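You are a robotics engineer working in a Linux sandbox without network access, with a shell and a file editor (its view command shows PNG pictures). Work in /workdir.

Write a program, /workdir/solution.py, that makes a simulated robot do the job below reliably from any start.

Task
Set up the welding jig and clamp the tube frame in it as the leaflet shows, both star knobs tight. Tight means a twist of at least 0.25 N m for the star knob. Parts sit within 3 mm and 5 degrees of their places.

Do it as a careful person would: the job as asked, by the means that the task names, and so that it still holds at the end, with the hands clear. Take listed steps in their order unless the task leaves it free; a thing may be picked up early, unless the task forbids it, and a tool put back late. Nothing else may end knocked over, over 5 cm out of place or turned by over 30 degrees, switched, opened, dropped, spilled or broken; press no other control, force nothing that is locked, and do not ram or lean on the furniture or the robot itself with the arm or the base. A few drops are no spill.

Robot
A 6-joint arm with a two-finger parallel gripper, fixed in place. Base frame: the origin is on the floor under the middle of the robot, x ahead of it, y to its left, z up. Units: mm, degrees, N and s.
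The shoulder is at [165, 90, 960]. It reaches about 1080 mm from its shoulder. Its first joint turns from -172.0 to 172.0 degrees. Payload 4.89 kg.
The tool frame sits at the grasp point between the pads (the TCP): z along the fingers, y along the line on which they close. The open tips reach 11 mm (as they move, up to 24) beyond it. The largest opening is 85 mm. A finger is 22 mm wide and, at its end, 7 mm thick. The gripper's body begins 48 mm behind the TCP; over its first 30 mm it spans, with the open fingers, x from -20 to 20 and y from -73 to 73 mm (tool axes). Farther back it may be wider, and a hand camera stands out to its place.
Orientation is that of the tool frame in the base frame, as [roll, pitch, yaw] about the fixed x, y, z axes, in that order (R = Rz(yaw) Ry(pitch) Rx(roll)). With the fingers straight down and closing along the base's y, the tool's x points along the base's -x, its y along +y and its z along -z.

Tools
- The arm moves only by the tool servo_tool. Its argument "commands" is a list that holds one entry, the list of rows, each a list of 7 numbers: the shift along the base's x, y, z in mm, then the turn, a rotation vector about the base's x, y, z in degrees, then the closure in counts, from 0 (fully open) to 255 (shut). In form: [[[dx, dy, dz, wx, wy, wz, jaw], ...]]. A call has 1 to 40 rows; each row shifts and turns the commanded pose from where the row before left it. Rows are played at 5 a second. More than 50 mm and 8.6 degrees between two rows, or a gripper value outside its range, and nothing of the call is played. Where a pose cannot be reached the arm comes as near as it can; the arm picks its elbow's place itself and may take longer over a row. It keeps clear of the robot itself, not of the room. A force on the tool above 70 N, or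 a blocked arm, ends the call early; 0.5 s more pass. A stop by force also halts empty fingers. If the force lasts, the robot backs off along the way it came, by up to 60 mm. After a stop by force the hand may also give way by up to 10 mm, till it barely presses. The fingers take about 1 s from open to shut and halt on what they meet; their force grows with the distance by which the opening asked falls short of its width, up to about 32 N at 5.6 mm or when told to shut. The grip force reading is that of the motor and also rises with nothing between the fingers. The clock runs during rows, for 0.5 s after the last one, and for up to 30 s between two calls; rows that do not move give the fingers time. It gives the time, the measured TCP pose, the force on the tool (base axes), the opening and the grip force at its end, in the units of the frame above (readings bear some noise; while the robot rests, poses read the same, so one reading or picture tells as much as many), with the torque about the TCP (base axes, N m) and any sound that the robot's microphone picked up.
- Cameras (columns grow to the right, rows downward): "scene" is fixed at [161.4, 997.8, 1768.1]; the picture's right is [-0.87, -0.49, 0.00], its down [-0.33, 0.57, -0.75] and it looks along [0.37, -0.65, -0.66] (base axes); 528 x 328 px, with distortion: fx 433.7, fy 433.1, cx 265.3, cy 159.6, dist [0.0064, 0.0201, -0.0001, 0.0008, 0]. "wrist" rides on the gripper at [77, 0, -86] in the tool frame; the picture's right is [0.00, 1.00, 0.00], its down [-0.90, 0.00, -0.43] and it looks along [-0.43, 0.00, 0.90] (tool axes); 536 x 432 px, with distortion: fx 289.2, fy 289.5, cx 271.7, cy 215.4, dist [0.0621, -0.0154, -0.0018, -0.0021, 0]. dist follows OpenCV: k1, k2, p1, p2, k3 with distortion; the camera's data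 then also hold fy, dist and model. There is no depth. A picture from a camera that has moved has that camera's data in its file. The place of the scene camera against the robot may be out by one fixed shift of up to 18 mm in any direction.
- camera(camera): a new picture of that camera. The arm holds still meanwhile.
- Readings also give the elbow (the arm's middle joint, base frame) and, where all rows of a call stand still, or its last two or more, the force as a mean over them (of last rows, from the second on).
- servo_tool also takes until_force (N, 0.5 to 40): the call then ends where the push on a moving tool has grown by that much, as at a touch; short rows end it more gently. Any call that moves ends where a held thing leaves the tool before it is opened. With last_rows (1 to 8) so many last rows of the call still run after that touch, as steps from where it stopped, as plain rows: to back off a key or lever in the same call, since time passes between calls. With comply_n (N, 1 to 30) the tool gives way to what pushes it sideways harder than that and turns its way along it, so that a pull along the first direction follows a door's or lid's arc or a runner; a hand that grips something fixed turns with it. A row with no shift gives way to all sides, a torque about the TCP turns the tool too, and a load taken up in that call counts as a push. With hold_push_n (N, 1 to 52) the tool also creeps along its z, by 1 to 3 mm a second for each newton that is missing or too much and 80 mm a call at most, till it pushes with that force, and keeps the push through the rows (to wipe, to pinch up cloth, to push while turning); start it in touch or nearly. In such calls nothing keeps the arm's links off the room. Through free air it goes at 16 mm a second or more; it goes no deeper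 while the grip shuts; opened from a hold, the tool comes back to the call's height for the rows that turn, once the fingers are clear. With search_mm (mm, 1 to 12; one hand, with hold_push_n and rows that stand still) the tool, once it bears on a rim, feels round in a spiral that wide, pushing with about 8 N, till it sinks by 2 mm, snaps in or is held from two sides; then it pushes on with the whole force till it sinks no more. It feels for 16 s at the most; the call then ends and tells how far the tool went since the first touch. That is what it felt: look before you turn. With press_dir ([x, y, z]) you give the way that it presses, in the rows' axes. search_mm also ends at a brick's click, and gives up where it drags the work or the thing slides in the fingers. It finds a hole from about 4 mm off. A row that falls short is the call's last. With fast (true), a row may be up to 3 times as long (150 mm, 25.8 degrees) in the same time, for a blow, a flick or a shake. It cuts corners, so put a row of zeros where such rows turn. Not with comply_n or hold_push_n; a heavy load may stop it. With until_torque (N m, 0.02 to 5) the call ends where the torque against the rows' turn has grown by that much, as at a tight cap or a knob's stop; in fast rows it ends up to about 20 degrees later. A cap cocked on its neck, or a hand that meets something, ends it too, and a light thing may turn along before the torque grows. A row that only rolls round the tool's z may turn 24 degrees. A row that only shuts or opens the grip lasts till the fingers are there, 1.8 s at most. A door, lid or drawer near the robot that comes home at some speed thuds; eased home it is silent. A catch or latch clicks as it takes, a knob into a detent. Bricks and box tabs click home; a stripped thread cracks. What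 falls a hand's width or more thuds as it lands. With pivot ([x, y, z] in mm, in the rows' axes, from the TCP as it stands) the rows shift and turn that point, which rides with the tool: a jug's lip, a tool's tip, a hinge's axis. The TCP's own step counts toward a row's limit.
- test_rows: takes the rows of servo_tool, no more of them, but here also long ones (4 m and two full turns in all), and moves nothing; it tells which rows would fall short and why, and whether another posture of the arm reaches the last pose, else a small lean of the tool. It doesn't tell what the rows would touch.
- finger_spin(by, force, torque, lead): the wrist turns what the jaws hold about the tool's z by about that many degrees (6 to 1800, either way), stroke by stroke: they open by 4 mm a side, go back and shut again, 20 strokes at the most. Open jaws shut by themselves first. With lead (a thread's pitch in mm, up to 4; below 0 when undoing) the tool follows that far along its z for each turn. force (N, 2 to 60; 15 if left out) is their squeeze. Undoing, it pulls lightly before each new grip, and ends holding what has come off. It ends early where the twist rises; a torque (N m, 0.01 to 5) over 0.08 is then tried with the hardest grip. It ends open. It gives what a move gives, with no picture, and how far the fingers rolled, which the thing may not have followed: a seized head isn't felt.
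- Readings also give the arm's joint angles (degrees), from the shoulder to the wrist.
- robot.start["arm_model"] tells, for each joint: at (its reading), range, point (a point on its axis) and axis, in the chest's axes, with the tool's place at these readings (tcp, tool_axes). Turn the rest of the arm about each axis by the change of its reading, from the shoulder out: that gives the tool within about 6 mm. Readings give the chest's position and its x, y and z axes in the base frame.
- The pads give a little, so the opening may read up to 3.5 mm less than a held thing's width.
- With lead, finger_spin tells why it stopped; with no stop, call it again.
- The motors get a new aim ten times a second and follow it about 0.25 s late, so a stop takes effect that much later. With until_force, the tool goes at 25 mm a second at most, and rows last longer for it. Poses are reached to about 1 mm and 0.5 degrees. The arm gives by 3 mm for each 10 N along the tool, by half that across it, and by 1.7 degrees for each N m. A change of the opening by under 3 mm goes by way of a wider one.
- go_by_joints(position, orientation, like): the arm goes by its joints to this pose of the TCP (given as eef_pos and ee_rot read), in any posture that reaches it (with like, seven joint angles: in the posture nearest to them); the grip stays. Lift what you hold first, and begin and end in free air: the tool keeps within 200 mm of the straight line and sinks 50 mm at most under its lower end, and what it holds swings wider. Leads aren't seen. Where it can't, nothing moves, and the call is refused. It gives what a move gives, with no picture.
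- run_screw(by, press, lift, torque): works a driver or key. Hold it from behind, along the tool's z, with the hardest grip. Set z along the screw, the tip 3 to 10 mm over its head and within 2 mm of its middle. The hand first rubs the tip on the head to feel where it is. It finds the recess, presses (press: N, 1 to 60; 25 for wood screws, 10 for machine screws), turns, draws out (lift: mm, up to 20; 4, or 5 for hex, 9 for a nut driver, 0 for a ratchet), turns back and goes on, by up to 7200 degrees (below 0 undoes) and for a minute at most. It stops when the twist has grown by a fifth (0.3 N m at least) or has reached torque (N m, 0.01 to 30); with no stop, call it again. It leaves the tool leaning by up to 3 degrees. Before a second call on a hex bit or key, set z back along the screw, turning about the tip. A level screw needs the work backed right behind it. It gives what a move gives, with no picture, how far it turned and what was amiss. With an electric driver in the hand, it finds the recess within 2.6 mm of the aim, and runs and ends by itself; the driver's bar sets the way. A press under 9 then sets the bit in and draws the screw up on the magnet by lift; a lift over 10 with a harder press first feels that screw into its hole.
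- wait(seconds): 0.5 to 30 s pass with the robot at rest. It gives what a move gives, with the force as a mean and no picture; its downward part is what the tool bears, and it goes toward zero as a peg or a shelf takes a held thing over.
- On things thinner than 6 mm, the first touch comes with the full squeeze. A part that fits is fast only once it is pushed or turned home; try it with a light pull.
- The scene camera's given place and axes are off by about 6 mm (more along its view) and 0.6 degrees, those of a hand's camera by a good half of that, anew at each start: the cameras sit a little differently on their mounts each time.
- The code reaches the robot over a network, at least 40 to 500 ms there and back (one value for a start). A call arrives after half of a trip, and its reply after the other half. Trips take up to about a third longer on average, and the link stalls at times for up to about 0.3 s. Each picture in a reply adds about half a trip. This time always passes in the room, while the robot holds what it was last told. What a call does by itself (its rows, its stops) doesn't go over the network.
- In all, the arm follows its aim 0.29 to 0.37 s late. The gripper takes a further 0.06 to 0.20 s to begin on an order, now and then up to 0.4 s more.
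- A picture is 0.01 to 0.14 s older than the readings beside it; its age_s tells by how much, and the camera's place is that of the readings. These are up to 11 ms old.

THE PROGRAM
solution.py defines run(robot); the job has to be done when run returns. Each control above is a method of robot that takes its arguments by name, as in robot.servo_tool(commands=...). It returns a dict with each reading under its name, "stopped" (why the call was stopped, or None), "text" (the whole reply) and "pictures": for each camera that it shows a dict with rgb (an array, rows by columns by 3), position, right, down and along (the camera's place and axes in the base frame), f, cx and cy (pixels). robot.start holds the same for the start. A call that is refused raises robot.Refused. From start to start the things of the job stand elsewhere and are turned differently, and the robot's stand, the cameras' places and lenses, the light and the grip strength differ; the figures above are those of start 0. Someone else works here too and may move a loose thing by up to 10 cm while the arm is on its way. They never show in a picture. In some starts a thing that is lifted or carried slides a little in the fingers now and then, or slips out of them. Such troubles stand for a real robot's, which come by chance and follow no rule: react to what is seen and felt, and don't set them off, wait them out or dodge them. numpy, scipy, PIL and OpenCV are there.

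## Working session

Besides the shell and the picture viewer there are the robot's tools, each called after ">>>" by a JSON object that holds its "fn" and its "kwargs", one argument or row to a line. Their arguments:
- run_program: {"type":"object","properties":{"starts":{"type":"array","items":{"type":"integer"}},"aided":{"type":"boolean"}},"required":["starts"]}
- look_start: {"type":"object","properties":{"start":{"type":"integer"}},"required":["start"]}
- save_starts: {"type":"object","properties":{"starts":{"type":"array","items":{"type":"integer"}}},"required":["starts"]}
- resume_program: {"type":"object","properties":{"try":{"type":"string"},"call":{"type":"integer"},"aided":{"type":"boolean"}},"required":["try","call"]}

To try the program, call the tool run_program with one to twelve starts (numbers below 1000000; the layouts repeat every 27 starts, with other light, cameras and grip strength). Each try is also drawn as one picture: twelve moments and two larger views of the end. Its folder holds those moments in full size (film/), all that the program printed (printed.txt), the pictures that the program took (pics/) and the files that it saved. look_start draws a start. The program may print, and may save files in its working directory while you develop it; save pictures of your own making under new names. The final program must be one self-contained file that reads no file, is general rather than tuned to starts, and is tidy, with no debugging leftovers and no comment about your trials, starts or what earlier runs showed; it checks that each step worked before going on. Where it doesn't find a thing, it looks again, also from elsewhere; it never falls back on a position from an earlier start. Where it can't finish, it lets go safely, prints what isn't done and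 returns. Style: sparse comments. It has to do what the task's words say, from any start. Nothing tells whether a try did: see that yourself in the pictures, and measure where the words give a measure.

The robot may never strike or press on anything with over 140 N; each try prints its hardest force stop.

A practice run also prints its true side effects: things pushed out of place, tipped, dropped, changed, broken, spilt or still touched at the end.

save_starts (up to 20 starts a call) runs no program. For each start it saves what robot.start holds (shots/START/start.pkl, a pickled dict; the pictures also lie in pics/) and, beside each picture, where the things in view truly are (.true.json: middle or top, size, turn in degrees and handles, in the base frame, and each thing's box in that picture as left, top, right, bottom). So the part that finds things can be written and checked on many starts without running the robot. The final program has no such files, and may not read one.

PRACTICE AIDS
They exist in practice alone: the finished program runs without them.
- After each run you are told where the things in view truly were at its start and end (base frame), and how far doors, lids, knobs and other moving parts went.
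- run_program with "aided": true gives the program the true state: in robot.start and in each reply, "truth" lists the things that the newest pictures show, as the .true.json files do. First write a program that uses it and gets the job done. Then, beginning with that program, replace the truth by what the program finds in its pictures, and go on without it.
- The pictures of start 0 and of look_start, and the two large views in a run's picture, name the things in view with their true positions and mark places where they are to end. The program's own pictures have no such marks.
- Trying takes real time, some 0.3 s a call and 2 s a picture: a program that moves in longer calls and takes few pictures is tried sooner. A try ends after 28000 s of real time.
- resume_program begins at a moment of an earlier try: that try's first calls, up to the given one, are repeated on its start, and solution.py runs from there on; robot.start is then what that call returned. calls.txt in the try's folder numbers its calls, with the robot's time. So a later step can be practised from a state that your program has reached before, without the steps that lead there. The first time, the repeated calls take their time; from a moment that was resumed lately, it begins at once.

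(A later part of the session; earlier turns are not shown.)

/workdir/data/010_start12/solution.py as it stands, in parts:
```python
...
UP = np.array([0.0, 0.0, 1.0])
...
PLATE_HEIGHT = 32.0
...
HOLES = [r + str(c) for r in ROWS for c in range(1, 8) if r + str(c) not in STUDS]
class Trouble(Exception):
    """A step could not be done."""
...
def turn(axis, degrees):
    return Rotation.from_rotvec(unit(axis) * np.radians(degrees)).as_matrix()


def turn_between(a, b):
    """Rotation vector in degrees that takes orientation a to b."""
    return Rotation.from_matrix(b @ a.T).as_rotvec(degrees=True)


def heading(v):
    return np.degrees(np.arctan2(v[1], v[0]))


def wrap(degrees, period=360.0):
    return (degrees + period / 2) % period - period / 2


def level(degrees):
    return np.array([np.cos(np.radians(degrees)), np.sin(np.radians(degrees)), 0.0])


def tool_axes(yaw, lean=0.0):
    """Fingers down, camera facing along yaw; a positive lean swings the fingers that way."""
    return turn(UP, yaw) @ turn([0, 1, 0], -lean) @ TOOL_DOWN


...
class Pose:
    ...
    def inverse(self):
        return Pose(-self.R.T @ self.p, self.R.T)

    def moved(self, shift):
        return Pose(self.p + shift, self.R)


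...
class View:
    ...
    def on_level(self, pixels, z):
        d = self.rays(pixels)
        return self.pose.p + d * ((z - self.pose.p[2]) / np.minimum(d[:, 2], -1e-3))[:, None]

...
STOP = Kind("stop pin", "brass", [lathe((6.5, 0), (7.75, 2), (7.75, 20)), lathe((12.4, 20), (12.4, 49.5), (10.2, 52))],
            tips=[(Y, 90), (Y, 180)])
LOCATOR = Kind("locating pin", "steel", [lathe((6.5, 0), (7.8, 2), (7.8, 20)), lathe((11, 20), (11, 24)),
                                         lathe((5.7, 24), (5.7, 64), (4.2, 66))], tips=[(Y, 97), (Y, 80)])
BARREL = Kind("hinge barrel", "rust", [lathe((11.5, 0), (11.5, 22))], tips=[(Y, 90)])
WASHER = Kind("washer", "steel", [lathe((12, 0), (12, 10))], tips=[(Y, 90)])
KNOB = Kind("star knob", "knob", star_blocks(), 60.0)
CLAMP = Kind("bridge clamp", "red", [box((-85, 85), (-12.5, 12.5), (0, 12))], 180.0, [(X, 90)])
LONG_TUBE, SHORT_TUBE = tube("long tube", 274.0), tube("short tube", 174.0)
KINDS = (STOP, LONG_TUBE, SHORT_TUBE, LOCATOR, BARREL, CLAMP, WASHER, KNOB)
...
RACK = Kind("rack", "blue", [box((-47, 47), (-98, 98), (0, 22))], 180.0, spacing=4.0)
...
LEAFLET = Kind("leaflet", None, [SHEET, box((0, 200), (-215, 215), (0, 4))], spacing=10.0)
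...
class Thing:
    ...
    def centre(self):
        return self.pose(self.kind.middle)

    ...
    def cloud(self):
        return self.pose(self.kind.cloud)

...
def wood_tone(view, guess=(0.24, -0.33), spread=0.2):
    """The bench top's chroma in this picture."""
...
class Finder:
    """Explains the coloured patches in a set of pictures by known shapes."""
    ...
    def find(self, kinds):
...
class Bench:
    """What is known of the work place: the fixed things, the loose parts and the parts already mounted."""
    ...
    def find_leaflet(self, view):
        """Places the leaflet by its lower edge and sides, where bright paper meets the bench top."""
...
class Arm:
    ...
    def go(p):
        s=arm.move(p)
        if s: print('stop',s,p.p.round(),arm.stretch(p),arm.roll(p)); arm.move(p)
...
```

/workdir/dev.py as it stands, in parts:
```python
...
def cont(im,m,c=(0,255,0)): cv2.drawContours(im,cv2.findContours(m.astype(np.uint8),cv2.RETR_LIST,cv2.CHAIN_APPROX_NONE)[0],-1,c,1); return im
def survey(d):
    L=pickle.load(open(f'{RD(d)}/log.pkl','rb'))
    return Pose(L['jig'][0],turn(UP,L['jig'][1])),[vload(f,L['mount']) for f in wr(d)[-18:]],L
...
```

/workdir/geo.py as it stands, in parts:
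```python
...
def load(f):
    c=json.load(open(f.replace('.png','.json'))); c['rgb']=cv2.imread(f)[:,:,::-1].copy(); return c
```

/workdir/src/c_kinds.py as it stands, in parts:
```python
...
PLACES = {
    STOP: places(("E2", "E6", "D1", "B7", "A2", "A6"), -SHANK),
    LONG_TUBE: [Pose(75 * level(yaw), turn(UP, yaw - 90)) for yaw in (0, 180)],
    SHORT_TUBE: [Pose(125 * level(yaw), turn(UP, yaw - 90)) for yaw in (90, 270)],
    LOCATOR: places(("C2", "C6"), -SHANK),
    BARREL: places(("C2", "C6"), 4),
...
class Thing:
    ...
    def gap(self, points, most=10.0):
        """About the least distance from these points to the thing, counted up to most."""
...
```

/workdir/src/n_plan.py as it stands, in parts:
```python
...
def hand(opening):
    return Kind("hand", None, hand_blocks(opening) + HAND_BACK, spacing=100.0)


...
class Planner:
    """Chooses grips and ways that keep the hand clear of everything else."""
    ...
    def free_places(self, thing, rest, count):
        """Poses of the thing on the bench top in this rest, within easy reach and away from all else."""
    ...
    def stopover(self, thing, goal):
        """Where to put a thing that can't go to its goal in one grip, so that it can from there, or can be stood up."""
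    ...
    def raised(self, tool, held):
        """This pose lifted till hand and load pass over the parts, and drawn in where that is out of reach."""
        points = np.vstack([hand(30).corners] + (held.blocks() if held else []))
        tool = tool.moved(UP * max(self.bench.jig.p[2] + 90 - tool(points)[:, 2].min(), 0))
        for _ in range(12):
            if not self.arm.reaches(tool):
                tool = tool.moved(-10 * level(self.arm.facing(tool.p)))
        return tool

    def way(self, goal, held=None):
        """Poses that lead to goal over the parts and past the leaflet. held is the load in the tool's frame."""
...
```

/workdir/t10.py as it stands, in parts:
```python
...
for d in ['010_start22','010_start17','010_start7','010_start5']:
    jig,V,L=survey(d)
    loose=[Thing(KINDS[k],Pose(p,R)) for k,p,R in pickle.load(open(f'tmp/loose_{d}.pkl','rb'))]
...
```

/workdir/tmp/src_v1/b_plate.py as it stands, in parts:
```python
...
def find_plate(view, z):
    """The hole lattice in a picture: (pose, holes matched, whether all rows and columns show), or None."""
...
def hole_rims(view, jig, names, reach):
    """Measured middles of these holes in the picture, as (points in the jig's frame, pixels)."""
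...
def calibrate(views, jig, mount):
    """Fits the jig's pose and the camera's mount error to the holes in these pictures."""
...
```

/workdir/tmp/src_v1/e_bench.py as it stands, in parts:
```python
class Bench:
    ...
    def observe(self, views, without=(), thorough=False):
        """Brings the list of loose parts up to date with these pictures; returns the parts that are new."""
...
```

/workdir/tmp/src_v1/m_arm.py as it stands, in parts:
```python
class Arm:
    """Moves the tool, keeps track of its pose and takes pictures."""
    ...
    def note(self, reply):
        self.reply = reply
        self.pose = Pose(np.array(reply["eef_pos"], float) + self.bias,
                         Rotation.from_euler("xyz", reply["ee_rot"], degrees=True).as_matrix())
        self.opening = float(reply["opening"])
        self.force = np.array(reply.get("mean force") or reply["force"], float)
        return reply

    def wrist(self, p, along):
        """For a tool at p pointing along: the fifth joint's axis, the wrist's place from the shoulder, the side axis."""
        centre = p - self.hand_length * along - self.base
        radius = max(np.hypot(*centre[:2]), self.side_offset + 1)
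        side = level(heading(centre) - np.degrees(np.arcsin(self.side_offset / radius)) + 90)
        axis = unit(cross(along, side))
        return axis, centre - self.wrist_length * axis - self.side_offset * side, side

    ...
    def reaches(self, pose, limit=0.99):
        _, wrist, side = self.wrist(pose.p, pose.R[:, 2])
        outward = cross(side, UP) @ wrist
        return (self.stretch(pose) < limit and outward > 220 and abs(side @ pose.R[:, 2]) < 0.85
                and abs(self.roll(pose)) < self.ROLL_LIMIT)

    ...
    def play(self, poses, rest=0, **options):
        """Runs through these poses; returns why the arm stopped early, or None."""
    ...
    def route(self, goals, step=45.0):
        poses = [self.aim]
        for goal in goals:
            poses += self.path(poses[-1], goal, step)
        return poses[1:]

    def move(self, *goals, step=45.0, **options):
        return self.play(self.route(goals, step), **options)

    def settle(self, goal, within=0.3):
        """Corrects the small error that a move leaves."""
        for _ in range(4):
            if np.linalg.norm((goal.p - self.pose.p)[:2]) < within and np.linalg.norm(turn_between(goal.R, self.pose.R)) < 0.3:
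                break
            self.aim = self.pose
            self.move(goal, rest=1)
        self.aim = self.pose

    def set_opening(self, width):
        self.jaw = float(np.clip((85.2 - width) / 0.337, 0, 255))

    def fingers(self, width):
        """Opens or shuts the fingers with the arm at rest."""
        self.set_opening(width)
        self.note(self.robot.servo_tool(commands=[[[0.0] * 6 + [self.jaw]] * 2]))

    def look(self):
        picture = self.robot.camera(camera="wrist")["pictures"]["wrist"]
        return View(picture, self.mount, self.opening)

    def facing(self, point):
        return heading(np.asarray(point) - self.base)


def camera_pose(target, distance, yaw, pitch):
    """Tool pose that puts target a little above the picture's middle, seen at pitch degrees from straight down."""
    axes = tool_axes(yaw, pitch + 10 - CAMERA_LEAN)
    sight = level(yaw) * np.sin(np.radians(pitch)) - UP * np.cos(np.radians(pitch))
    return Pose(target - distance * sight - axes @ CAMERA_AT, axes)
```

View /workdir/tmp/a.png

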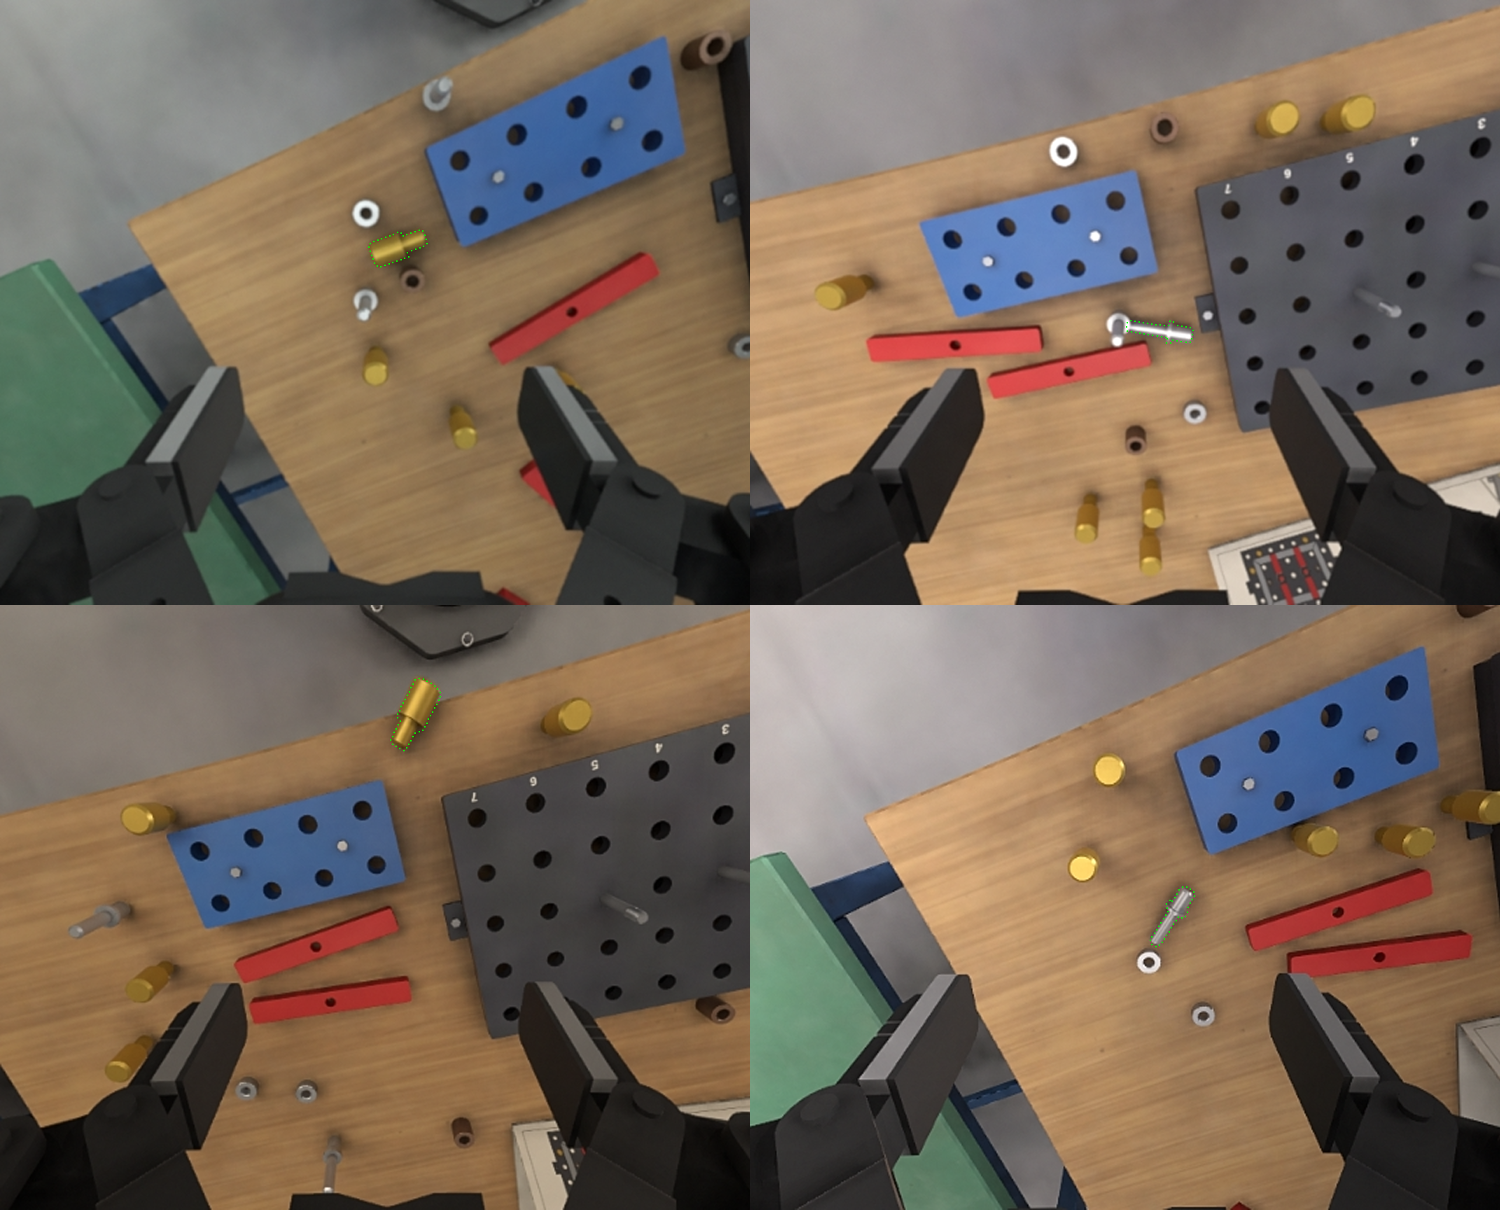

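```bash
cd /workdir && python - <<'E'
s=open('src/m_arm.py').read()
s=s.replace('''    def settle(self, goal, within=0.3):''','''    def go(self, *goals):
        """A move through free air, which has to arrive."""
        why = self.move(*goals)
        if why == "fell short":
            why = self.move(goals[-1])
        if why:
            raise Trouble(f"the arm stopped on its way: {why}")

    def settle(self, goal, within=0.3):''')
open('src/m_arm.py','w').write(s)
s=open('src/n_plan.py').read()
s=s.replace('''        tool = tool.moved(UP * max(self.bench.jig.p[2] + 90 - tool(points)[:, 2].min(), 0))
''','''        tallest = max(thing.top for thing in self.bench.things() if thing is not self.bench.leaflet)
        tool = tool.moved(UP * max(tallest + 18 - tool(points)[:, 2].min(), 0))
''')
open('src/n_plan.py','w').write(s)
s=open('src/b_plate.py').read()
s+='''

def jig_offset(view, jig):
    """The small level shift by which the holes in this picture differ from where they are expected."""
    offset = np.zeros(3)
    for reach in (4.0, 2.5):
        places, pixels = hole_rims(view, jig.moved(offset), HOLES, reach)
        if len(places) < 3:
            return np.zeros(3)
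        offset = np.median(view.on_level(pixels, jig.p[2]) - jig(places), 0)
    return offset
'''
open('src/b_plate.py','w').write(s)
E
cat > src/o_survey.py <<'E'


PLATE_LEVEL = 772.0
# Spots on the plate, with the camera's turn, pitch and distance, from which the plate and the camera are measured.
MEASURING_VIEWS = ((60, -110, -150, 10, 220), (0, -110, -80, 45, 235), (-70, 0, -10, 5, 200), (0, 110, 60, 45, 235),
                   (60, 110, 130, 10, 220), (60, 0, -10, 50, 380))
SURVEY_SPOTS = ((150, 0), (130, 260), (130, 500), (-90, 480), (-90, 240), (-130, 0), (-100, -240), (-100, -480),
                (130, -500), (130, -260))


def sight_plate(arm):
    """The plate's rough pose, and a picture that shows all of it."""
    for azimuth in (0, 40, -40, 20, -20, 60, -60):
        arm.go(Pose(arm.base * [1, 1, 0] + 600 * level(azimuth) + (PLATE_LEVEL + 380) * UP, tool_axes(azimuth)))
        found = find_plate(arm.look(), PLATE_LEVEL)
        for _ in range(3):
            pose = found and camera_pose(found[0].p, 370, heading(found[0].R[:, 0]), 8)
            if not pose or not arm.reaches(pose):
                break
            arm.go(pose)
            view = arm.look()
            found = find_plate(view, found[0].p[2])
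            if found and found[2]:
                return found[0], view
    raise Trouble("the jig's plate is nowhere to be seen")


def measure_jig(arm):
    """The plate's exact pose. The same pictures tell how the camera sits on the hand."""
    for _ in range(2):
        jig, view = sight_plate(arm)
        views = [view]
        for x, y, yaw, pitch, distance in MEASURING_VIEWS:
            arm.go(camera_pose(jig([x, y, 0]), distance, arm.facing(jig.p) + yaw, pitch))
            views.append(arm.look())
        jig, mount, counts, misfit = calibrate(views, jig, arm.mount)
        if sum(counts) > 60 and misfit < 0.5:
            arm.mount = mount
            arm.rebase(views[-1].tool.p - arm.pose.p)
            return jig
    raise Trouble("the plate's holes could not be measured")


def survey_pose(arm, jig, target, distance, swing=0.0):
    """A pose, well short of the leaflet, from which the camera sees this spot of the bench."""
    yaw = heading(jig.R[:, 0])
    yaw += wrap(arm.facing(target) - yaw) / 2 + swing
    for pitch in range(8, 57, 6):
        pose = camera_pose(target, distance, yaw, pitch)
        if arm.reaches(pose) and jig.inverse()(pose.p)[0] < 150:
            return pose
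    return None


def survey(arm, jig, spots, distance=390, swing=0.0):
    views = []
    for x, y in spots:
        pose = survey_pose(arm, jig, jig([x, y, -PLATE_HEIGHT]), distance, swing)
        if pose:
            arm.go(pose)
            views.append(arm.look())
    return views


def explore(arm):
    """Measures the jig and maps what stands and lies round it."""
    jig = measure_jig(arm)
    arm.go(Pose(jig([50, 0, 270]), tool_axes(heading(jig.R[:, 0]), 30)))
    ahead = arm.look()
    views = survey(arm, jig, SURVEY_SPOTS)
    bench = Bench(jig, np.median([wood_tone(view) for view in views], 0))
    bench.leaflet = bench.find_leaflet(ahead)
    for rack in Finder(bench, views).find([RACK])[:1]:
        bench.rack = rack
        bench.solids.append(rack)
    bench.observe(views)
    return bench
E
cat > src/p_job.py <<'E'


# How far above its place each kind first meets what takes it.
ENTRY = {STOP: 20, LOCATOR: 22, BARREL: 42, CLAMP: 30, WASHER: 18, KNOB: 8, LONG_TUBE: 32, SHORT_TUBE: 32}
TUBES = (LONG_TUBE, SHORT_TUBE)
# Where a tube is first set down, seen from its place: off its stops and clear of the other tubes' ends.
ROOMY = {LONG_TUBE: Pose(-2.5 * Y), SHORT_TUBE: Pose(np.array([-11.6, 5.6, 0]), turn(UP, -8))}
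TWIST = 0.45


class Job:
    def __init__(self, arm, bench):
        self.arm, self.bench = arm, bench
        self.planner = Planner(arm, bench)
        self.held = None

    def travel(self, goal):
        self.arm.go(*self.planner.way(goal, self.held))

    def overview(self, tool):
        """A pose over this grip from which a long part shows from end to end."""
        pose = Pose(tool([45, 0, -185]), tool.R)
        return self.planner.raised(pose, None)

    def inspect(self, thing, pose):
        self.arm.set_opening(85)
        self.travel(pose)
        self.bench.observe([self.arm.look()])
        if thing not in self.bench.loose:
            raise Trouble(f"the {thing.kind.name} is no longer where it was")

    def take(self, thing, goal, rough=False):
        """Looks at the thing from close by and grips it in a way that suits the goal; returns that plan."""
        arm, planner = self.arm, self.planner
        plan = planner.plan(thing, goal, rough)
        if plan and thing.kind.long:
            self.inspect(thing, self.overview(plan.pick))
            plan = planner.plan(thing, goal, rough)
        if plan:
            self.inspect(thing, planner.standoff(plan.pick))
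            plan = planner.plan(thing, goal, rough)
        if not plan:
            raise Trouble(f"there is no room to grip the {thing.kind.name}")
        self.grip(thing, plan)
        self.bench.loose.remove(thing)
        return plan

    def grip(self, thing, plan):
        arm, standoff = self.arm, self.planner.standoff(plan.pick)
        arm.set_opening(plan.open_to_pick)
        if np.linalg.norm(arm.aim.p - standoff.p) > 25 or np.linalg.norm(turn_between(arm.aim.R, standoff.R)) > 10:
            self.travel(standoff)
        else:
            arm.play(arm.route([standoff]), rest=2)
        blocked = arm.move(plan.pick, step=5, until_force=6)
        if not blocked:
            arm.settle(plan.pick, 0.7)
            arm.fingers(0)
        if blocked or not -4.5 < arm.opening - plan.grip.width < 4.5:
            arm.fingers(plan.open_to_pick)
            arm.go(standoff)
            raise Trouble(f"the fingers missed the {thing.kind.name}")
        nominal = plan.grip.tool.inverse()
        measured = arm.pose.inverse() @ plan.pick @ nominal
        self.held = Thing(thing.kind, Pose(measured.p * [1, 0, 1], nominal.R))

    def check_hold(self):
        """Measures how the load sits in the fingers; returns the picture."""
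        view = self.arm.look()
        return view

    def put(self, plan, offset):
        """The tool's pose that brings the load, as it now sits, to the plan's goal."""
        return (plan.put @ plan.grip.tool.inverse()).moved(offset) @ self.held.pose.inverse()

    def lower(self, tool, above):
        """Lowers the load onto its place; returns by how much it stops short."""
        self.arm.move(tool.moved(above * UP), step=10, until_force=8)
        self.arm.settle(tool.moved(above * UP))
        self.arm.move(tool.moved(-1.0 * UP), step=2.5, until_force=8)
        return self.arm.pose.p[2] - tool.p[2]

    def release(self, plan):
        arm = self.arm
        thing = Thing(self.held.kind, arm.pose @ self.held.pose)
        arm.fingers(plan.open_to_leave)
        self.held = None
        arm.go(self.planner.standoff(arm.pose))
        return thing

    def shift(self, thing, place):
        """Puts a loose thing down at another place on the bench."""
        plan = self.take(thing, place, rough=True)
        self.travel(plan.put.moved(30 * UP))
        self.check_hold()
        self.lower(self.put(plan, 0), 6)
        self.bench.loose.append(Thing(thing.kind, place))
        self.release(plan)

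    def choose(self, kind, goal):
        """A part of this kind that can go to the goal in one grip. If none can, one is made ready."""
        planner = self.planner
        for _ in range(6):
            things = [thing for thing in self.bench.loose if thing.kind is kind]
            if not things:
                raise Trouble(f"no {kind.name} is to be seen")
            plans = [(plan.cost + np.linalg.norm(thing.centre - goal.p) / 500, thing) for thing in things
                     for plan in [planner.plan(thing, goal, limit=5)] if plan]
            if plans:
                return min(plans, key=lambda option: option[0])[1]
            place = planner.stopover(things[0], goal)
            if place:
                self.shift(things[0], place)
                continue
            others = sorted((other for other in self.bench.loose if other is not things[0]), key=lambda other: things[0].gap(other.cloud(), 80))
            other = others[0]
            self.shift(other, planner.free_places(other, np.eye(3), 1)[0])
        raise Trouble(f"no {kind.name} can be gripped")

    def mount(self, kind, goal):
        arm = self.arm
        first = goal @ ROOMY[kind] if kind in TUBES else goal
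        thing = self.choose(kind, first)
        plan = self.take(thing, first)
        self.travel(plan.put.moved((ENTRY[kind] + 15) * UP))
        view = self.check_hold()
        tool = self.put(plan, jig_offset(view, self.bench.jig))
        short = self.lower(tool, ENTRY[kind] + 2)
        if kind is KNOB:
            self.tighten()
        elif short > 2:
            arm.play([arm.aim] * 3, hold_push_n=10, search_mm=4, press_dir=[0, 0, -1])
            arm.aim = arm.pose
            arm.move(Pose(np.r_[arm.pose.p[:2], tool.p[2] - 1], tool.R), step=2.5, until_force=8)
        self.release(plan)
        thing = Thing(kind, first)
        self.bench.mounted.append(thing)
        arm.set_opening(85)
        arm.go(self.overview(plan.put) if kind.long else arm.aim.moved(5 * UP))
        view = arm.look()
        if kind in TUBES:
            self.nudge(thing, goal)

    def nudge(self, thing, goal):
        arm = self.arm
        plan = self.planner.plan(thing, goal @ Pose(0.3 * Y))
        self.grip(thing, plan)
        tool = self.put(plan, 0)
        arm.move(tool, step=2, until_force=10)
        arm.settle(tool)
        self.release(plan)
        thing.pose = goal
        arm.set_opening(85)
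        arm.go(self.overview(plan.put))
        view = arm.look()

    def tighten(self):
        arm = self.arm
        for _ in range(3):
            arm.note(arm.robot.finger_spin(by=1800, force=15, torque=TWIST, lead=1.5))
            arm.aim = arm.pose
            if arm.reply["stopped"]:
                break
E
python - <<'E'
s=open('/workdir/src/m_arm.py').read()
s=s.replace('''    def wrist(self, p, along):''','''    def rebase(self, shift):
        """Makes the pose readings agree with the camera's."""
        self.bias = self.bias + shift
        self.pose, self.aim = self.pose.moved(shift), self.aim.moved(shift)

    def wrist(self, p, along):''')
open('/workdir/src/m_arm.py','w').write(s)
E
cat > devtail.py <<'E'


import pickle as _pk, time as _time, traceback as _tb, base64 as _b64
class Recorder:
    def __init__(s, robot, n0=0):
        s.r, s.start, s.Refused, s.n, s.calls, s.n0 = robot, robot.start, robot.Refused, n0, [], n0
        s.f = open('log.txt', 'w', buffering=1); s.states = {}; s.notes = []
    def __getattr__(s, name):
        def call(**k):
            r = getattr(s.r, name)(**k); s.n += 1
            s.calls.append((name, k, {a: b for a, b in r.items() if a != 'pictures'}))
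            if name == 'camera': s.say('cam')
            else:
                rows = np.array(k['commands'][0]) if 'commands' in k else np.zeros((0, 7))
                o = ' '.join(f'{a}={b}' for a, b in k.items() if a != 'commands')
                s.say(f"{name[:5]} n{len(rows)} d{rows[:, :3].sum(0).round(1).tolist()} j{rows[-1, 6] if len(rows) else 0:.0f} {o} -> t{r['time']:.0f} {r['eef_pos']} {r['ee_rot']} F{r['force']} M{r['moment']} o{r['opening']} {r['stopped'] or ''}"
                      + (' ' + repr(r['text'][:700]) if name == 'finger_spin' or 'search_mm' in k or 'sound' in r['text'] else ''))
            return r
        return call
    def say(s, *a): print(s.n, *a, file=s.f)
def _pack(t): return t and (t.kind.name, t.pose.p, t.pose.R)
def _state(job):
    a, b = job.arm, job.bench
    return dict(mount=a.mount, bias=a.bias, jaw=a.jaw, aim=(a.aim.p, a.aim.R), pose=(a.pose.p, a.pose.R), opening=a.opening, jig=(b.jig.p, b.jig.R), wood=b.wood, rack=_pack(b.rack), leaflet=_pack(b.leaflet),
                loose=[_pack(t) for t in b.loose], mounted=[_pack(t) for t in b.mounted], held=_pack(job.held))
def _unpack(t): return t and Thing({k.name: k for k in KINDS + (RACK, LEAFLET)}[t[0]], Pose(np.array(t[1]), np.array(t[2])))
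def _bench(st):
    b = Bench(Pose(*map(np.array, st['jig'])), np.array(st['wood'])); b.rack, b.leaflet = _unpack(st['rack']), _unpack(st['leaflet'])
    if b.rack: b.solids.append(b.rack)
    b.loose, b.mounted = [_unpack(t) for t in st['loose']], [_unpack(t) for t in st['mounted']]
    return b
def _show(x):
    if isinstance(x, Thing): return f'{x.kind.name}@{x.centre.round(1).tolist()}' + ('' if x.upright else f'ax{x.pose.R[:, 2].round(2).tolist()}')
    if isinstance(x, Pose): return str(x.p.round(1).tolist())
    if isinstance(x, Kind): return x.name
    if isinstance(x, Plan): return f'plan(c{x.cost:.1f} l{x.grip.lean:.0f} o{x.open_to_pick:.0f},{x.open_to_leave:.0f})'
    if isinstance(x, View): return 'view'
    if isinstance(x, np.ndarray): return str(x.round(2).tolist())
    if isinstance(x, float): return f'{x:.2f}'
    if isinstance(x, (list, tuple)): return '[' + ', '.join(map(_show, x)) + ']'
    return str(x)[:60]
_REC = None; _JOB = None
def _trace(owner, name):
    f = getattr(owner, name) if owner else globals()[name]
    def g(*a, **k):
        global _JOB
        if owner is Job: _JOB = a[0]
        if name == 'mount' and owner is Job: _REC.states[_REC.n] = _state(a[0]); _dump()
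        if name == 'look' and _JOB: _REC.notes.append((_REC.n + 1, _state(_JOB), [x.name for x in _tb.extract_stack() if x.name != 'g'][-4:]))
        if owner is Job: _REC.say('>', name, *map(_show, a[1:]))
        try: r = f(*a, **k)
        except Trouble as e: _REC.say('!', name, e); raise
        if r is not None and name != 'look': _REC.say('<', name, _show(r))
        return r
    setattr(owner, name, g) if owner else globals().__setitem__(name, g)
for _n in list(vars(Job)):
    if callable(getattr(Job, _n)) and _n not in ('__init__', 'travel', 'overview', 'put'): _trace(Job, _n)
_trace(Arm, 'look'); _trace(Bench, 'observe'); _trace(None, 'jig_offset')
def _dump(): _pk.dump(dict(calls=_REC.calls, states=_REC.states, notes=_REC.notes, n0=_REC.n0, start={a: b for a, b in _REC.start.items() if a != 'pictures'}), open('rec.pkl', 'wb'))
_RESUME = None
_run = run
def run(robot):
    global _REC, explore
    _REC = Recorder(robot, _RESUME['n'] if _RESUME else 0)
    if _RESUME:
        _REC.start = dict(_RESUME['start'])
        def explore(arm):
            st = _RESUME['state']
            arm.mount, arm.bias, arm.jaw, arm.opening = np.array(st['mount']), np.array(st['bias']), st['jaw'], st['opening']
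            arm.aim, arm.pose = Pose(*map(np.array, st['aim'])), Pose(*map(np.array, st['pose']))
            return _bench(st)
    try: _run(_REC)
    except Exception: _tb.print_exc(limit=-5); _REC.say(_tb.format_exc())
    finally: _dump(); print('calls', _REC.n, 'cpu', round(_time.process_time()))
E
cat > src/z_run.py <<'E'


def run(robot):
    arm = Arm(robot)
    job = Job(arm, explore(arm))
    steps = [(kind, place) for kind, places in PLACES.items() for place in places]
    for kind, place in steps[len(job.bench.mounted):]:
        job.mount(kind, job.bench.jig @ place)
E
cat > build.py <<'E'
# build.py            -> clean solution;  build.py dev -> with recorder;  build.py dev RUN CALL -> resume state
import glob,sys,pickle,base64
src=''.join(open(f).read() for f in sorted(glob.glob('/workdir/src/[a-z]_*.py')))
a=sys.argv[1:]
if a:
    tail=open('/workdir/devtail.py').read()
    if len(a)>2:
        R=pickle.load(open(f'/workdir/runs/{a[1]}/rec.pkl','rb')); n=int(a[2])
        tail=tail.replace('_RESUME = None','_RESUME = _pk.loads(_b64.b64decode(%r))'%base64.b64encode(pickle.dumps(dict(n=n,state=R['states'][n],start=R['start']))))
    src+=tail
open('/workdir/solution.py','w').write(src)
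E
sed -i 's/^def survey(d):/def load_survey(d):/' dev.py; sed -i 's/=survey(d)/=load_survey(d)/' t*.py
python build.py dev && python -c "import solution"
```

```text
(no output)
```

>>> {"fn": "run_program", "kwargs": {
  "starts": [0,1]
}}

```text
start 0: the program ran to its end; ended at 235 s after 137 calls; force stops 0; side effects: jig stop on the floor; picture: runs/011_start0/film.png
truly, at the start (base frame, mm): stop pin middle [918.0, -245.0, 766.0], turned -56.0 degrees; stop pin middle [576.0, -258.0, 766.0], turned 142.0 degrees; stop pin middle [595.0, -517.0, 766.0], turned -72.0 degrees; stop pin middle [926.0, -174.0, 766.0], turned 36.0 degrees; stop pin middle [878.0, -415.0, 766.0], turned 169.0 degrees; stop pin middle [573.0, -445.0, 766.0], turned -100.0 degrees; long frame tube middle [738.0, 236.0, 752.0], turned -3.0 degrees; short frame tube middle [736.0, 364.0, 752.0], turned 178.0 degrees; locating pin middle [593.0, -140.0, 773.0], turned 41.0 degrees; hinge barrel middle [825.0, -397.0, 751.0], turned 34.0 degrees; bridge clamp middle [732.0, -299.0, 746.0], turned 3.0 degrees; thick washer middle [843.0, -474.0, 745.0], turned 114.0 degrees; long frame tube middle [709.0, 299.0, 752.0], turned 0.0 degrees; short frame tube middle [777.0, 523.0, 752.0], turned 119.0 degrees; locating pin middle [942.0, -352.0, 773.0], turned 96.0 degrees; hinge barrel middle [752.0, -469.0, 751.0], turned -152.0 degrees
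truly, at the end (base frame, mm): stop pin middle [850.0, -100.0, 776.0], turned -41.0 degrees; stop pin middle [800.0, 150.0, 776.0], turned 142.0 degrees; stop pin middle [905.0, -645.0, 753.0], turned -33.0 degrees; stop pin middle [850.0, 100.0, 776.0], turned 54.0 degrees; stop pin middle [878.0, -415.0, 766.0], turned 169.0 degrees; stop pin middle [700.0, -150.0, 776.0], turned -86.0 degrees; long frame tube middle [738.0, 236.0, 752.0], turned -3.0 degrees; short frame tube middle [736.0, 364.0, 752.0], turned 178.0 degrees; locating pin middle [593.0, -140.0, 773.0], turned 41.0 degrees; hinge barrel middle [825.0, -397.0, 751.0], turned 34.0 degrees; bridge clamp middle [732.0, -299.0, 746.0], turned 3.0 degrees; thick washer middle [843.0, -474.0, 745.0], turned 114.0 degrees; long frame tube middle [709.0, 299.0, 752.0], turned 0.0 degrees; short frame tube middle [777.0, 523.0, 752.0], turned 119.0 degrees; locating pin middle [942.0, -352.0, 773.0], turned 96.0 degrees; hinge barrel middle [752.0, -469.0, 751.0], turned -152.0 degrees
Traceback (most recent call last):
  File "solution.py", line 1413, in run
    job.mount(kind, job.bench.jig @ place)
    ~~~~~~~~~^^^^^^^^^^^^^^^^^^^^^^^^^^^^^
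  File "solution.py", line 1464, in g
    try: r = f(*a, **k)
             ~^^^^^^^^^
  File "solution.py", line 1367, in mount
    self.travel(plan.put.moved((ENTRY[kind] + 15) * UP))
    ~~~~~~~~~~~^^^^^^^^^^^^^^^^^^^^^^^^^^^^^^^^^^^^^^^^^
  File "solution.py", line 1260, in travel
    self.arm.go(*self.planner.way(goal, self.held))
    ~~~~~~~~~~~^^^^^^^^^^^^^^^^^^^^^^^^^^^^^^^^^^^^
  File "solution.py", line 937, in go
    raise Trouble(f"the arm stopped on its way: {why}")
<run_path>.Trouble: the arm stopped on its way: stopped in row 10: the held thing left the tool; the commanded pose is now the measured one
calls 137 cpu 32

start 1: the program ran to its end; ended at 1083 s after 505 calls; force stops 0; side effects: none; picture: runs/011_start1/film.png
truly, at the start (base frame, mm): stop pin middle [389.0, -389.0, 766.0], turned -140.0 degrees; stop pin middle [835.0, -446.0, 766.0], turned -25.0 degrees; stop pin middle [711.0, -591.0, 766.0], turned 150.0 degrees; stop pin middle [544.0, -552.0, 766.0], turned -51.0 degrees; stop pin middle [855.0, -396.0, 766.0], turned 31.0 degrees; stop pin middle [393.0, -285.0, 766.0], turned -71.0 degrees; long frame tube middle [554.0, 24.0, 752.0], turned -3.0 degrees; short frame tube middle [484.0, 176.0, 752.0], turned 179.0 degrees; locating pin middle [707.0, -295.0, 773.0], turned -134.0 degrees; hinge barrel middle [390.0, -336.0, 751.0], turned 118.0 degrees; bridge clamp middle [769.0, -667.0, 746.0], turned -175.0 degrees; thick washer middle [367.0, -485.0, 745.0], turned -32.0 degrees; long frame tube middle [612.0, 89.0, 752.0], turned -6.0 degrees; short frame tube middle [532.0, 335.0, 752.0], turned -131.0 degrees; locating pin middle [585.0, -672.0, 773.0], turned 105.0 degrees; hinge barrel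 middle [755.0, -98.0, 751.0], turned 22.0 degrees
truly, at the end (base frame, mm): stop pin middle [450.0, -300.0, 776.0], turned -40.0 degrees; stop pin middle [450.0, -100.0, 776.0], turned 164.0 degrees; stop pin middle [650.0, -300.0, 776.0], turned -35.0 degrees; stop pin middle [650.0, -100.0, 776.0], turned 29.0 degrees; stop pin middle [500.0, -350.0, 776.0], turned -85.0 degrees; long frame tube middle [475.0, -200.0, 784.0], turned 90.0 degrees; short frame tube middle [550.0, -74.0, 784.0], turned 0.0 degrees; locating pin middle [550.0, -100.0, 783.0], turned 167.0 degrees; hinge barrel middle [550.0, -300.0, 786.0], turned 57.0 degrees; bridge clamp middle [549.0, -250.0, 803.0], turned -90.0 degrees; long frame tube middle [625.0, -199.0, 784.0], turned -90.0 degrees; short frame tube middle [551.0, -325.0, 784.0], turned -180.0 degrees; locating pin middle [550.0, -300.0, 783.0], turned 76.0 degrees; hinge barrel middle [550.0, -101.0, 786.0], turned -54.0 degrees; bridge clamp middle [551.0, -149.0, 803.0], turned 90.0 degrees; star knob middle [550.0, -250.0, 832.0], turned 168.0 degrees
calls 505 cpu 57
```

```bash
cd /workdir; tail -n 75 runs/011_start0/log.txt | cut -c1-230 | head -58
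```

```text
108 servo n2 d[0.0, 0.0, 0.0] j155  -> t186 [799.5, 150.3, 800.8] [-179.8, -0.1, -179.8] F[0.8, 0.4, 0.6] M[-0.02, 0.01, 0.01] o32.8 
109 servo n2 d[0.1, 0.2, 74.8] j155  -> t187 [800.0, 151.0, 877.0] [-179.8, 0.0, -179.8] F[0.6, -0.2, 0.2] M[0.0, 0.02, 0.02] o32.8 
109 < release stop pin@[800.1, 149.7, 776.9]
110 servo n1 d[0.0, 0.0, 5.0] j1  -> t189 [800.9, 150.9, 881.1] [-179.8, -0.1, -179.8] F[0.1, -0.3, -0.2] M[0.04, 0.01, -0.01] o85.1 
111 cam
111 > mount stop pin [700.7, -150.5, 752.5]
111 > choose stop pin [700.7, -150.5, 752.5]
111 < choose stop pin@[573.7, -446.2, 766.5]
111 > take stop pin@[573.7, -446.2, 766.5] [700.7, -150.5, 752.5]
111 > inspect stop pin@[573.7, -446.2, 766.5] [573.7, -446.2, 865.5]
112 servo n17 d[-227.3, -596.6, -15.7] j1  -> t194 [572.1, -445.8, 863.5] [179.6, -0.1, 135.1] F[-0.1, -0.3, -0.9] M[0.01, 0.01, 0.01] o85.1 
113 cam
113 < observe []
113 > grip stop pin@[573.7, -446.0, 766.5] plan(c0.4 l0 o39,33)
114 servo n3 d[0.5, 0.3, 1.0] j138  -> t195 [572.4, -445.8, 865.2] [-179.9, -0.2, 135.1] F[0.2, -0.6, -0.4] M[0.03, 0.03, -0.02] o38.5 
115 servo n15 d[0.3, 0.2, -74.8] j138 until_force=6 -> t199 [573.3, -445.9, 789.9] [-179.9, -0.2, 135.1] F[-0.1, 0.4, 0.4] M[0.01, -0.02, -0.03] o38.5 
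116 servo n2 d[0.0, 0.0, 0.0] j253  -> t201 [572.5, -446.4, 790.2] [-179.7, 0.3, 135.1] F[0.3, -0.2, 1.2] M[-0.01, 0.01, 0.0] o24.4 
116 < take plan(c0.4 l0 o39,33)
117 servo n13 d[126.8, 295.9, 47.7] j253  -> t204 [699.2, -149.8, 836.5] [179.9, 0.2, 149.8] F[0.2, 0.8, -1.8] M[0.01, -0.03, 0.0] o24.4 
117 > check_hold
118 cam
118 < check_hold view
118 < jig_offset [-0.44, 0.16, 0.0]
118 > lower [700.7, -150.6, 802.1] 22
119 servo n2 d[0.4, -0.2, -12.9] j253 until_force=8 -> t206 [699.8, -150.9, 824.4] [180.0, 0.2, 149.8] F[-0.3, -0.5, -1.6] M[0.01, -0.01, -0.04] o24.4 
120 servo n2 d[0.3, 0.8, -0.2] j253  -> t207 [699.4, -149.9, 824.6] [180.0, 0.2, 150.3] F[0.3, 0.1, -2.3] M[0.04, 0.03, 0.01] o24.4 
121 servo n2 d[0.7, -0.2, -0.4] j253  -> t208 [700.9, -150.3, 824.4] [179.7, -0.2, 150.3] F[-0.4, 0.2, -1.4] M[-0.01, 0.0, 0.01] o24.4 
122 servo n2 d[-0.8, 0.2, -0.2] j253  -> t209 [700.1, -149.8, 824.4] [-179.6, 0.0, 149.8] F[-0.4, -0.2, -1.7] M[0.01, -0.01, 0.01] o24.4 
123 servo n2 d[-0.0, -0.3, -0.2] j253  -> t210 [700.3, -149.8, 824.9] [179.9, 0.2, 149.8] F[-0.3, -1.1, -2.4] M[0.01, 0.01, -0.03] o24.4 
124 servo n10 d[-0.2, -0.3, -23.7] j253 until_force=8 -> t213 [700.0, -150.5, 801.5] [179.9, 0.2, 150.3] F[0.5, 0.1, -1.2] M[-0.02, -0.03, -0.01] o24.4 
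124 < lower -0.69
124 > release plan(c0.4 l0 o39,33)
125 servo n2 d[0.0, 0.0, 0.0] j155  -> t215 [700.0, -150.6, 801.6] [179.7, -0.2, 150.3] F[-0.5, -0.8, 0.5] M[0.04, -0.02, 0.01] o32.8 
126 servo n2 d[-0.0, -0.8, 75.3] j155  -> t216 [696.3, -151.3, 875.3] [179.7, -0.2, 150.2] F[-0.1, 0.2, 0.3] M[-0.02, -0.01, 0.02] o32.8 
127 wait n0 d[0.0, 0.0, 0.0] j0 seconds=1.0 -> t217 [696.5, -151.3, 875.1] [179.7, -0.2, 150.3] F[-0.1, 0.2, -0.4] M[-0.03, 0.01, -0.01] o32.8 
127 < release stop pin@[700.3, -150.7, 777.8]
128 servo n1 d[0.0, 0.0, 5.0] j1  -> t219 [697.8, -151.7, 880.8] [179.7, -0.2, 150.3] F[0.1, 1.0, -0.4] M[0.0, 0.0, -0.01] o85.4 
129 cam
129 > mount stop pin [650.4, 99.5, 752.5]
129 > choose stop pin [650.4, 99.5, 752.5]
129 < choose stop pin@[595.8, -516.6, 766.5]
129 > take stop pin@[595.8, -516.6, 766.5] [650.4, 99.5, 752.5]
129 > inspect stop pin@[595.8, -516.6, 766.5] [595.8, -516.6, 865.5]
130 servo n11 d[-102.8, -364.7, -15.2] j1  -> t222 [595.5, -516.0, 865.8] [179.7, -0.4, 120.2] F[0.7, -0.4, 0.3] M[-0.01, 0.0, -0.01] o85.4 
131 cam
131 < observe []
131 > grip stop pin@[595.6, -516.7, 766.5] plan(c0.4 l0 o39,33)
132 servo n3 d[-0.3, -0.2, -0.1] j138  -> t224 [595.7, -516.0, 866.5] [-179.8, -0.2, 120.3] F[1.0, 0.2, 0.0] M[0.03, 0.0, 0.02] o39.5 
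133 servo n16 d[-0.3, -0.1, -75.5] j138 until_force=6 -> t228 [596.8, -515.6, 791.4] [-179.8, 0.2, 119.8] F[0.2, 0.8, -0.4] M[-0.01, 0.01, 0.01] o39.2 
134 servo n2 d[-1.8, -0.6, -0.8] j138  -> t229 [595.0, -517.0, 790.2] [179.8, -0.2, 120.1] F[-0.1, 1.5, 0.5] M[0.01, 0.03, 0.02] o39.2 
135 servo n2 d[0.0, 0.8, 0.4] j138  -> t230 [595.1, -516.9, 790.3] [179.8, -0.2, 120.1] F[0.3, 0.1, 0.0] M[0.03, 0.01, 0.01] o39.2 
136 servo n2 d[0.0, 0.0, 0.0] j253  -> t232 [595.4, -515.4, 790.6] [179.8, -0.2, 120.1] F[-0.6, 0.3, -0.1] M[0.01, 0.02, -0.02] o24.6 
136 < take plan(c0.4 l0 o39,33)
137 servo n19 d[54.7, 616.8, 47.3] j253  -> t235 [613.4, -296.4, 892.1] [-179.7, 0.2, 137.0] F[0.2, 1.9, 0.5] M[-0.19, 0.05, 0.01] o0.0 stopped in row 10: the held thing left the tool; the commanded pose is now the measured one
137 ! mount the arm stopped on its way: stopped in row 10: the held thing left the tool; the commanded pose is now the measured one
137 Traceback (most recent call last):
  File "solution.py", line 1485, in run
    try: _run(_REC)
```

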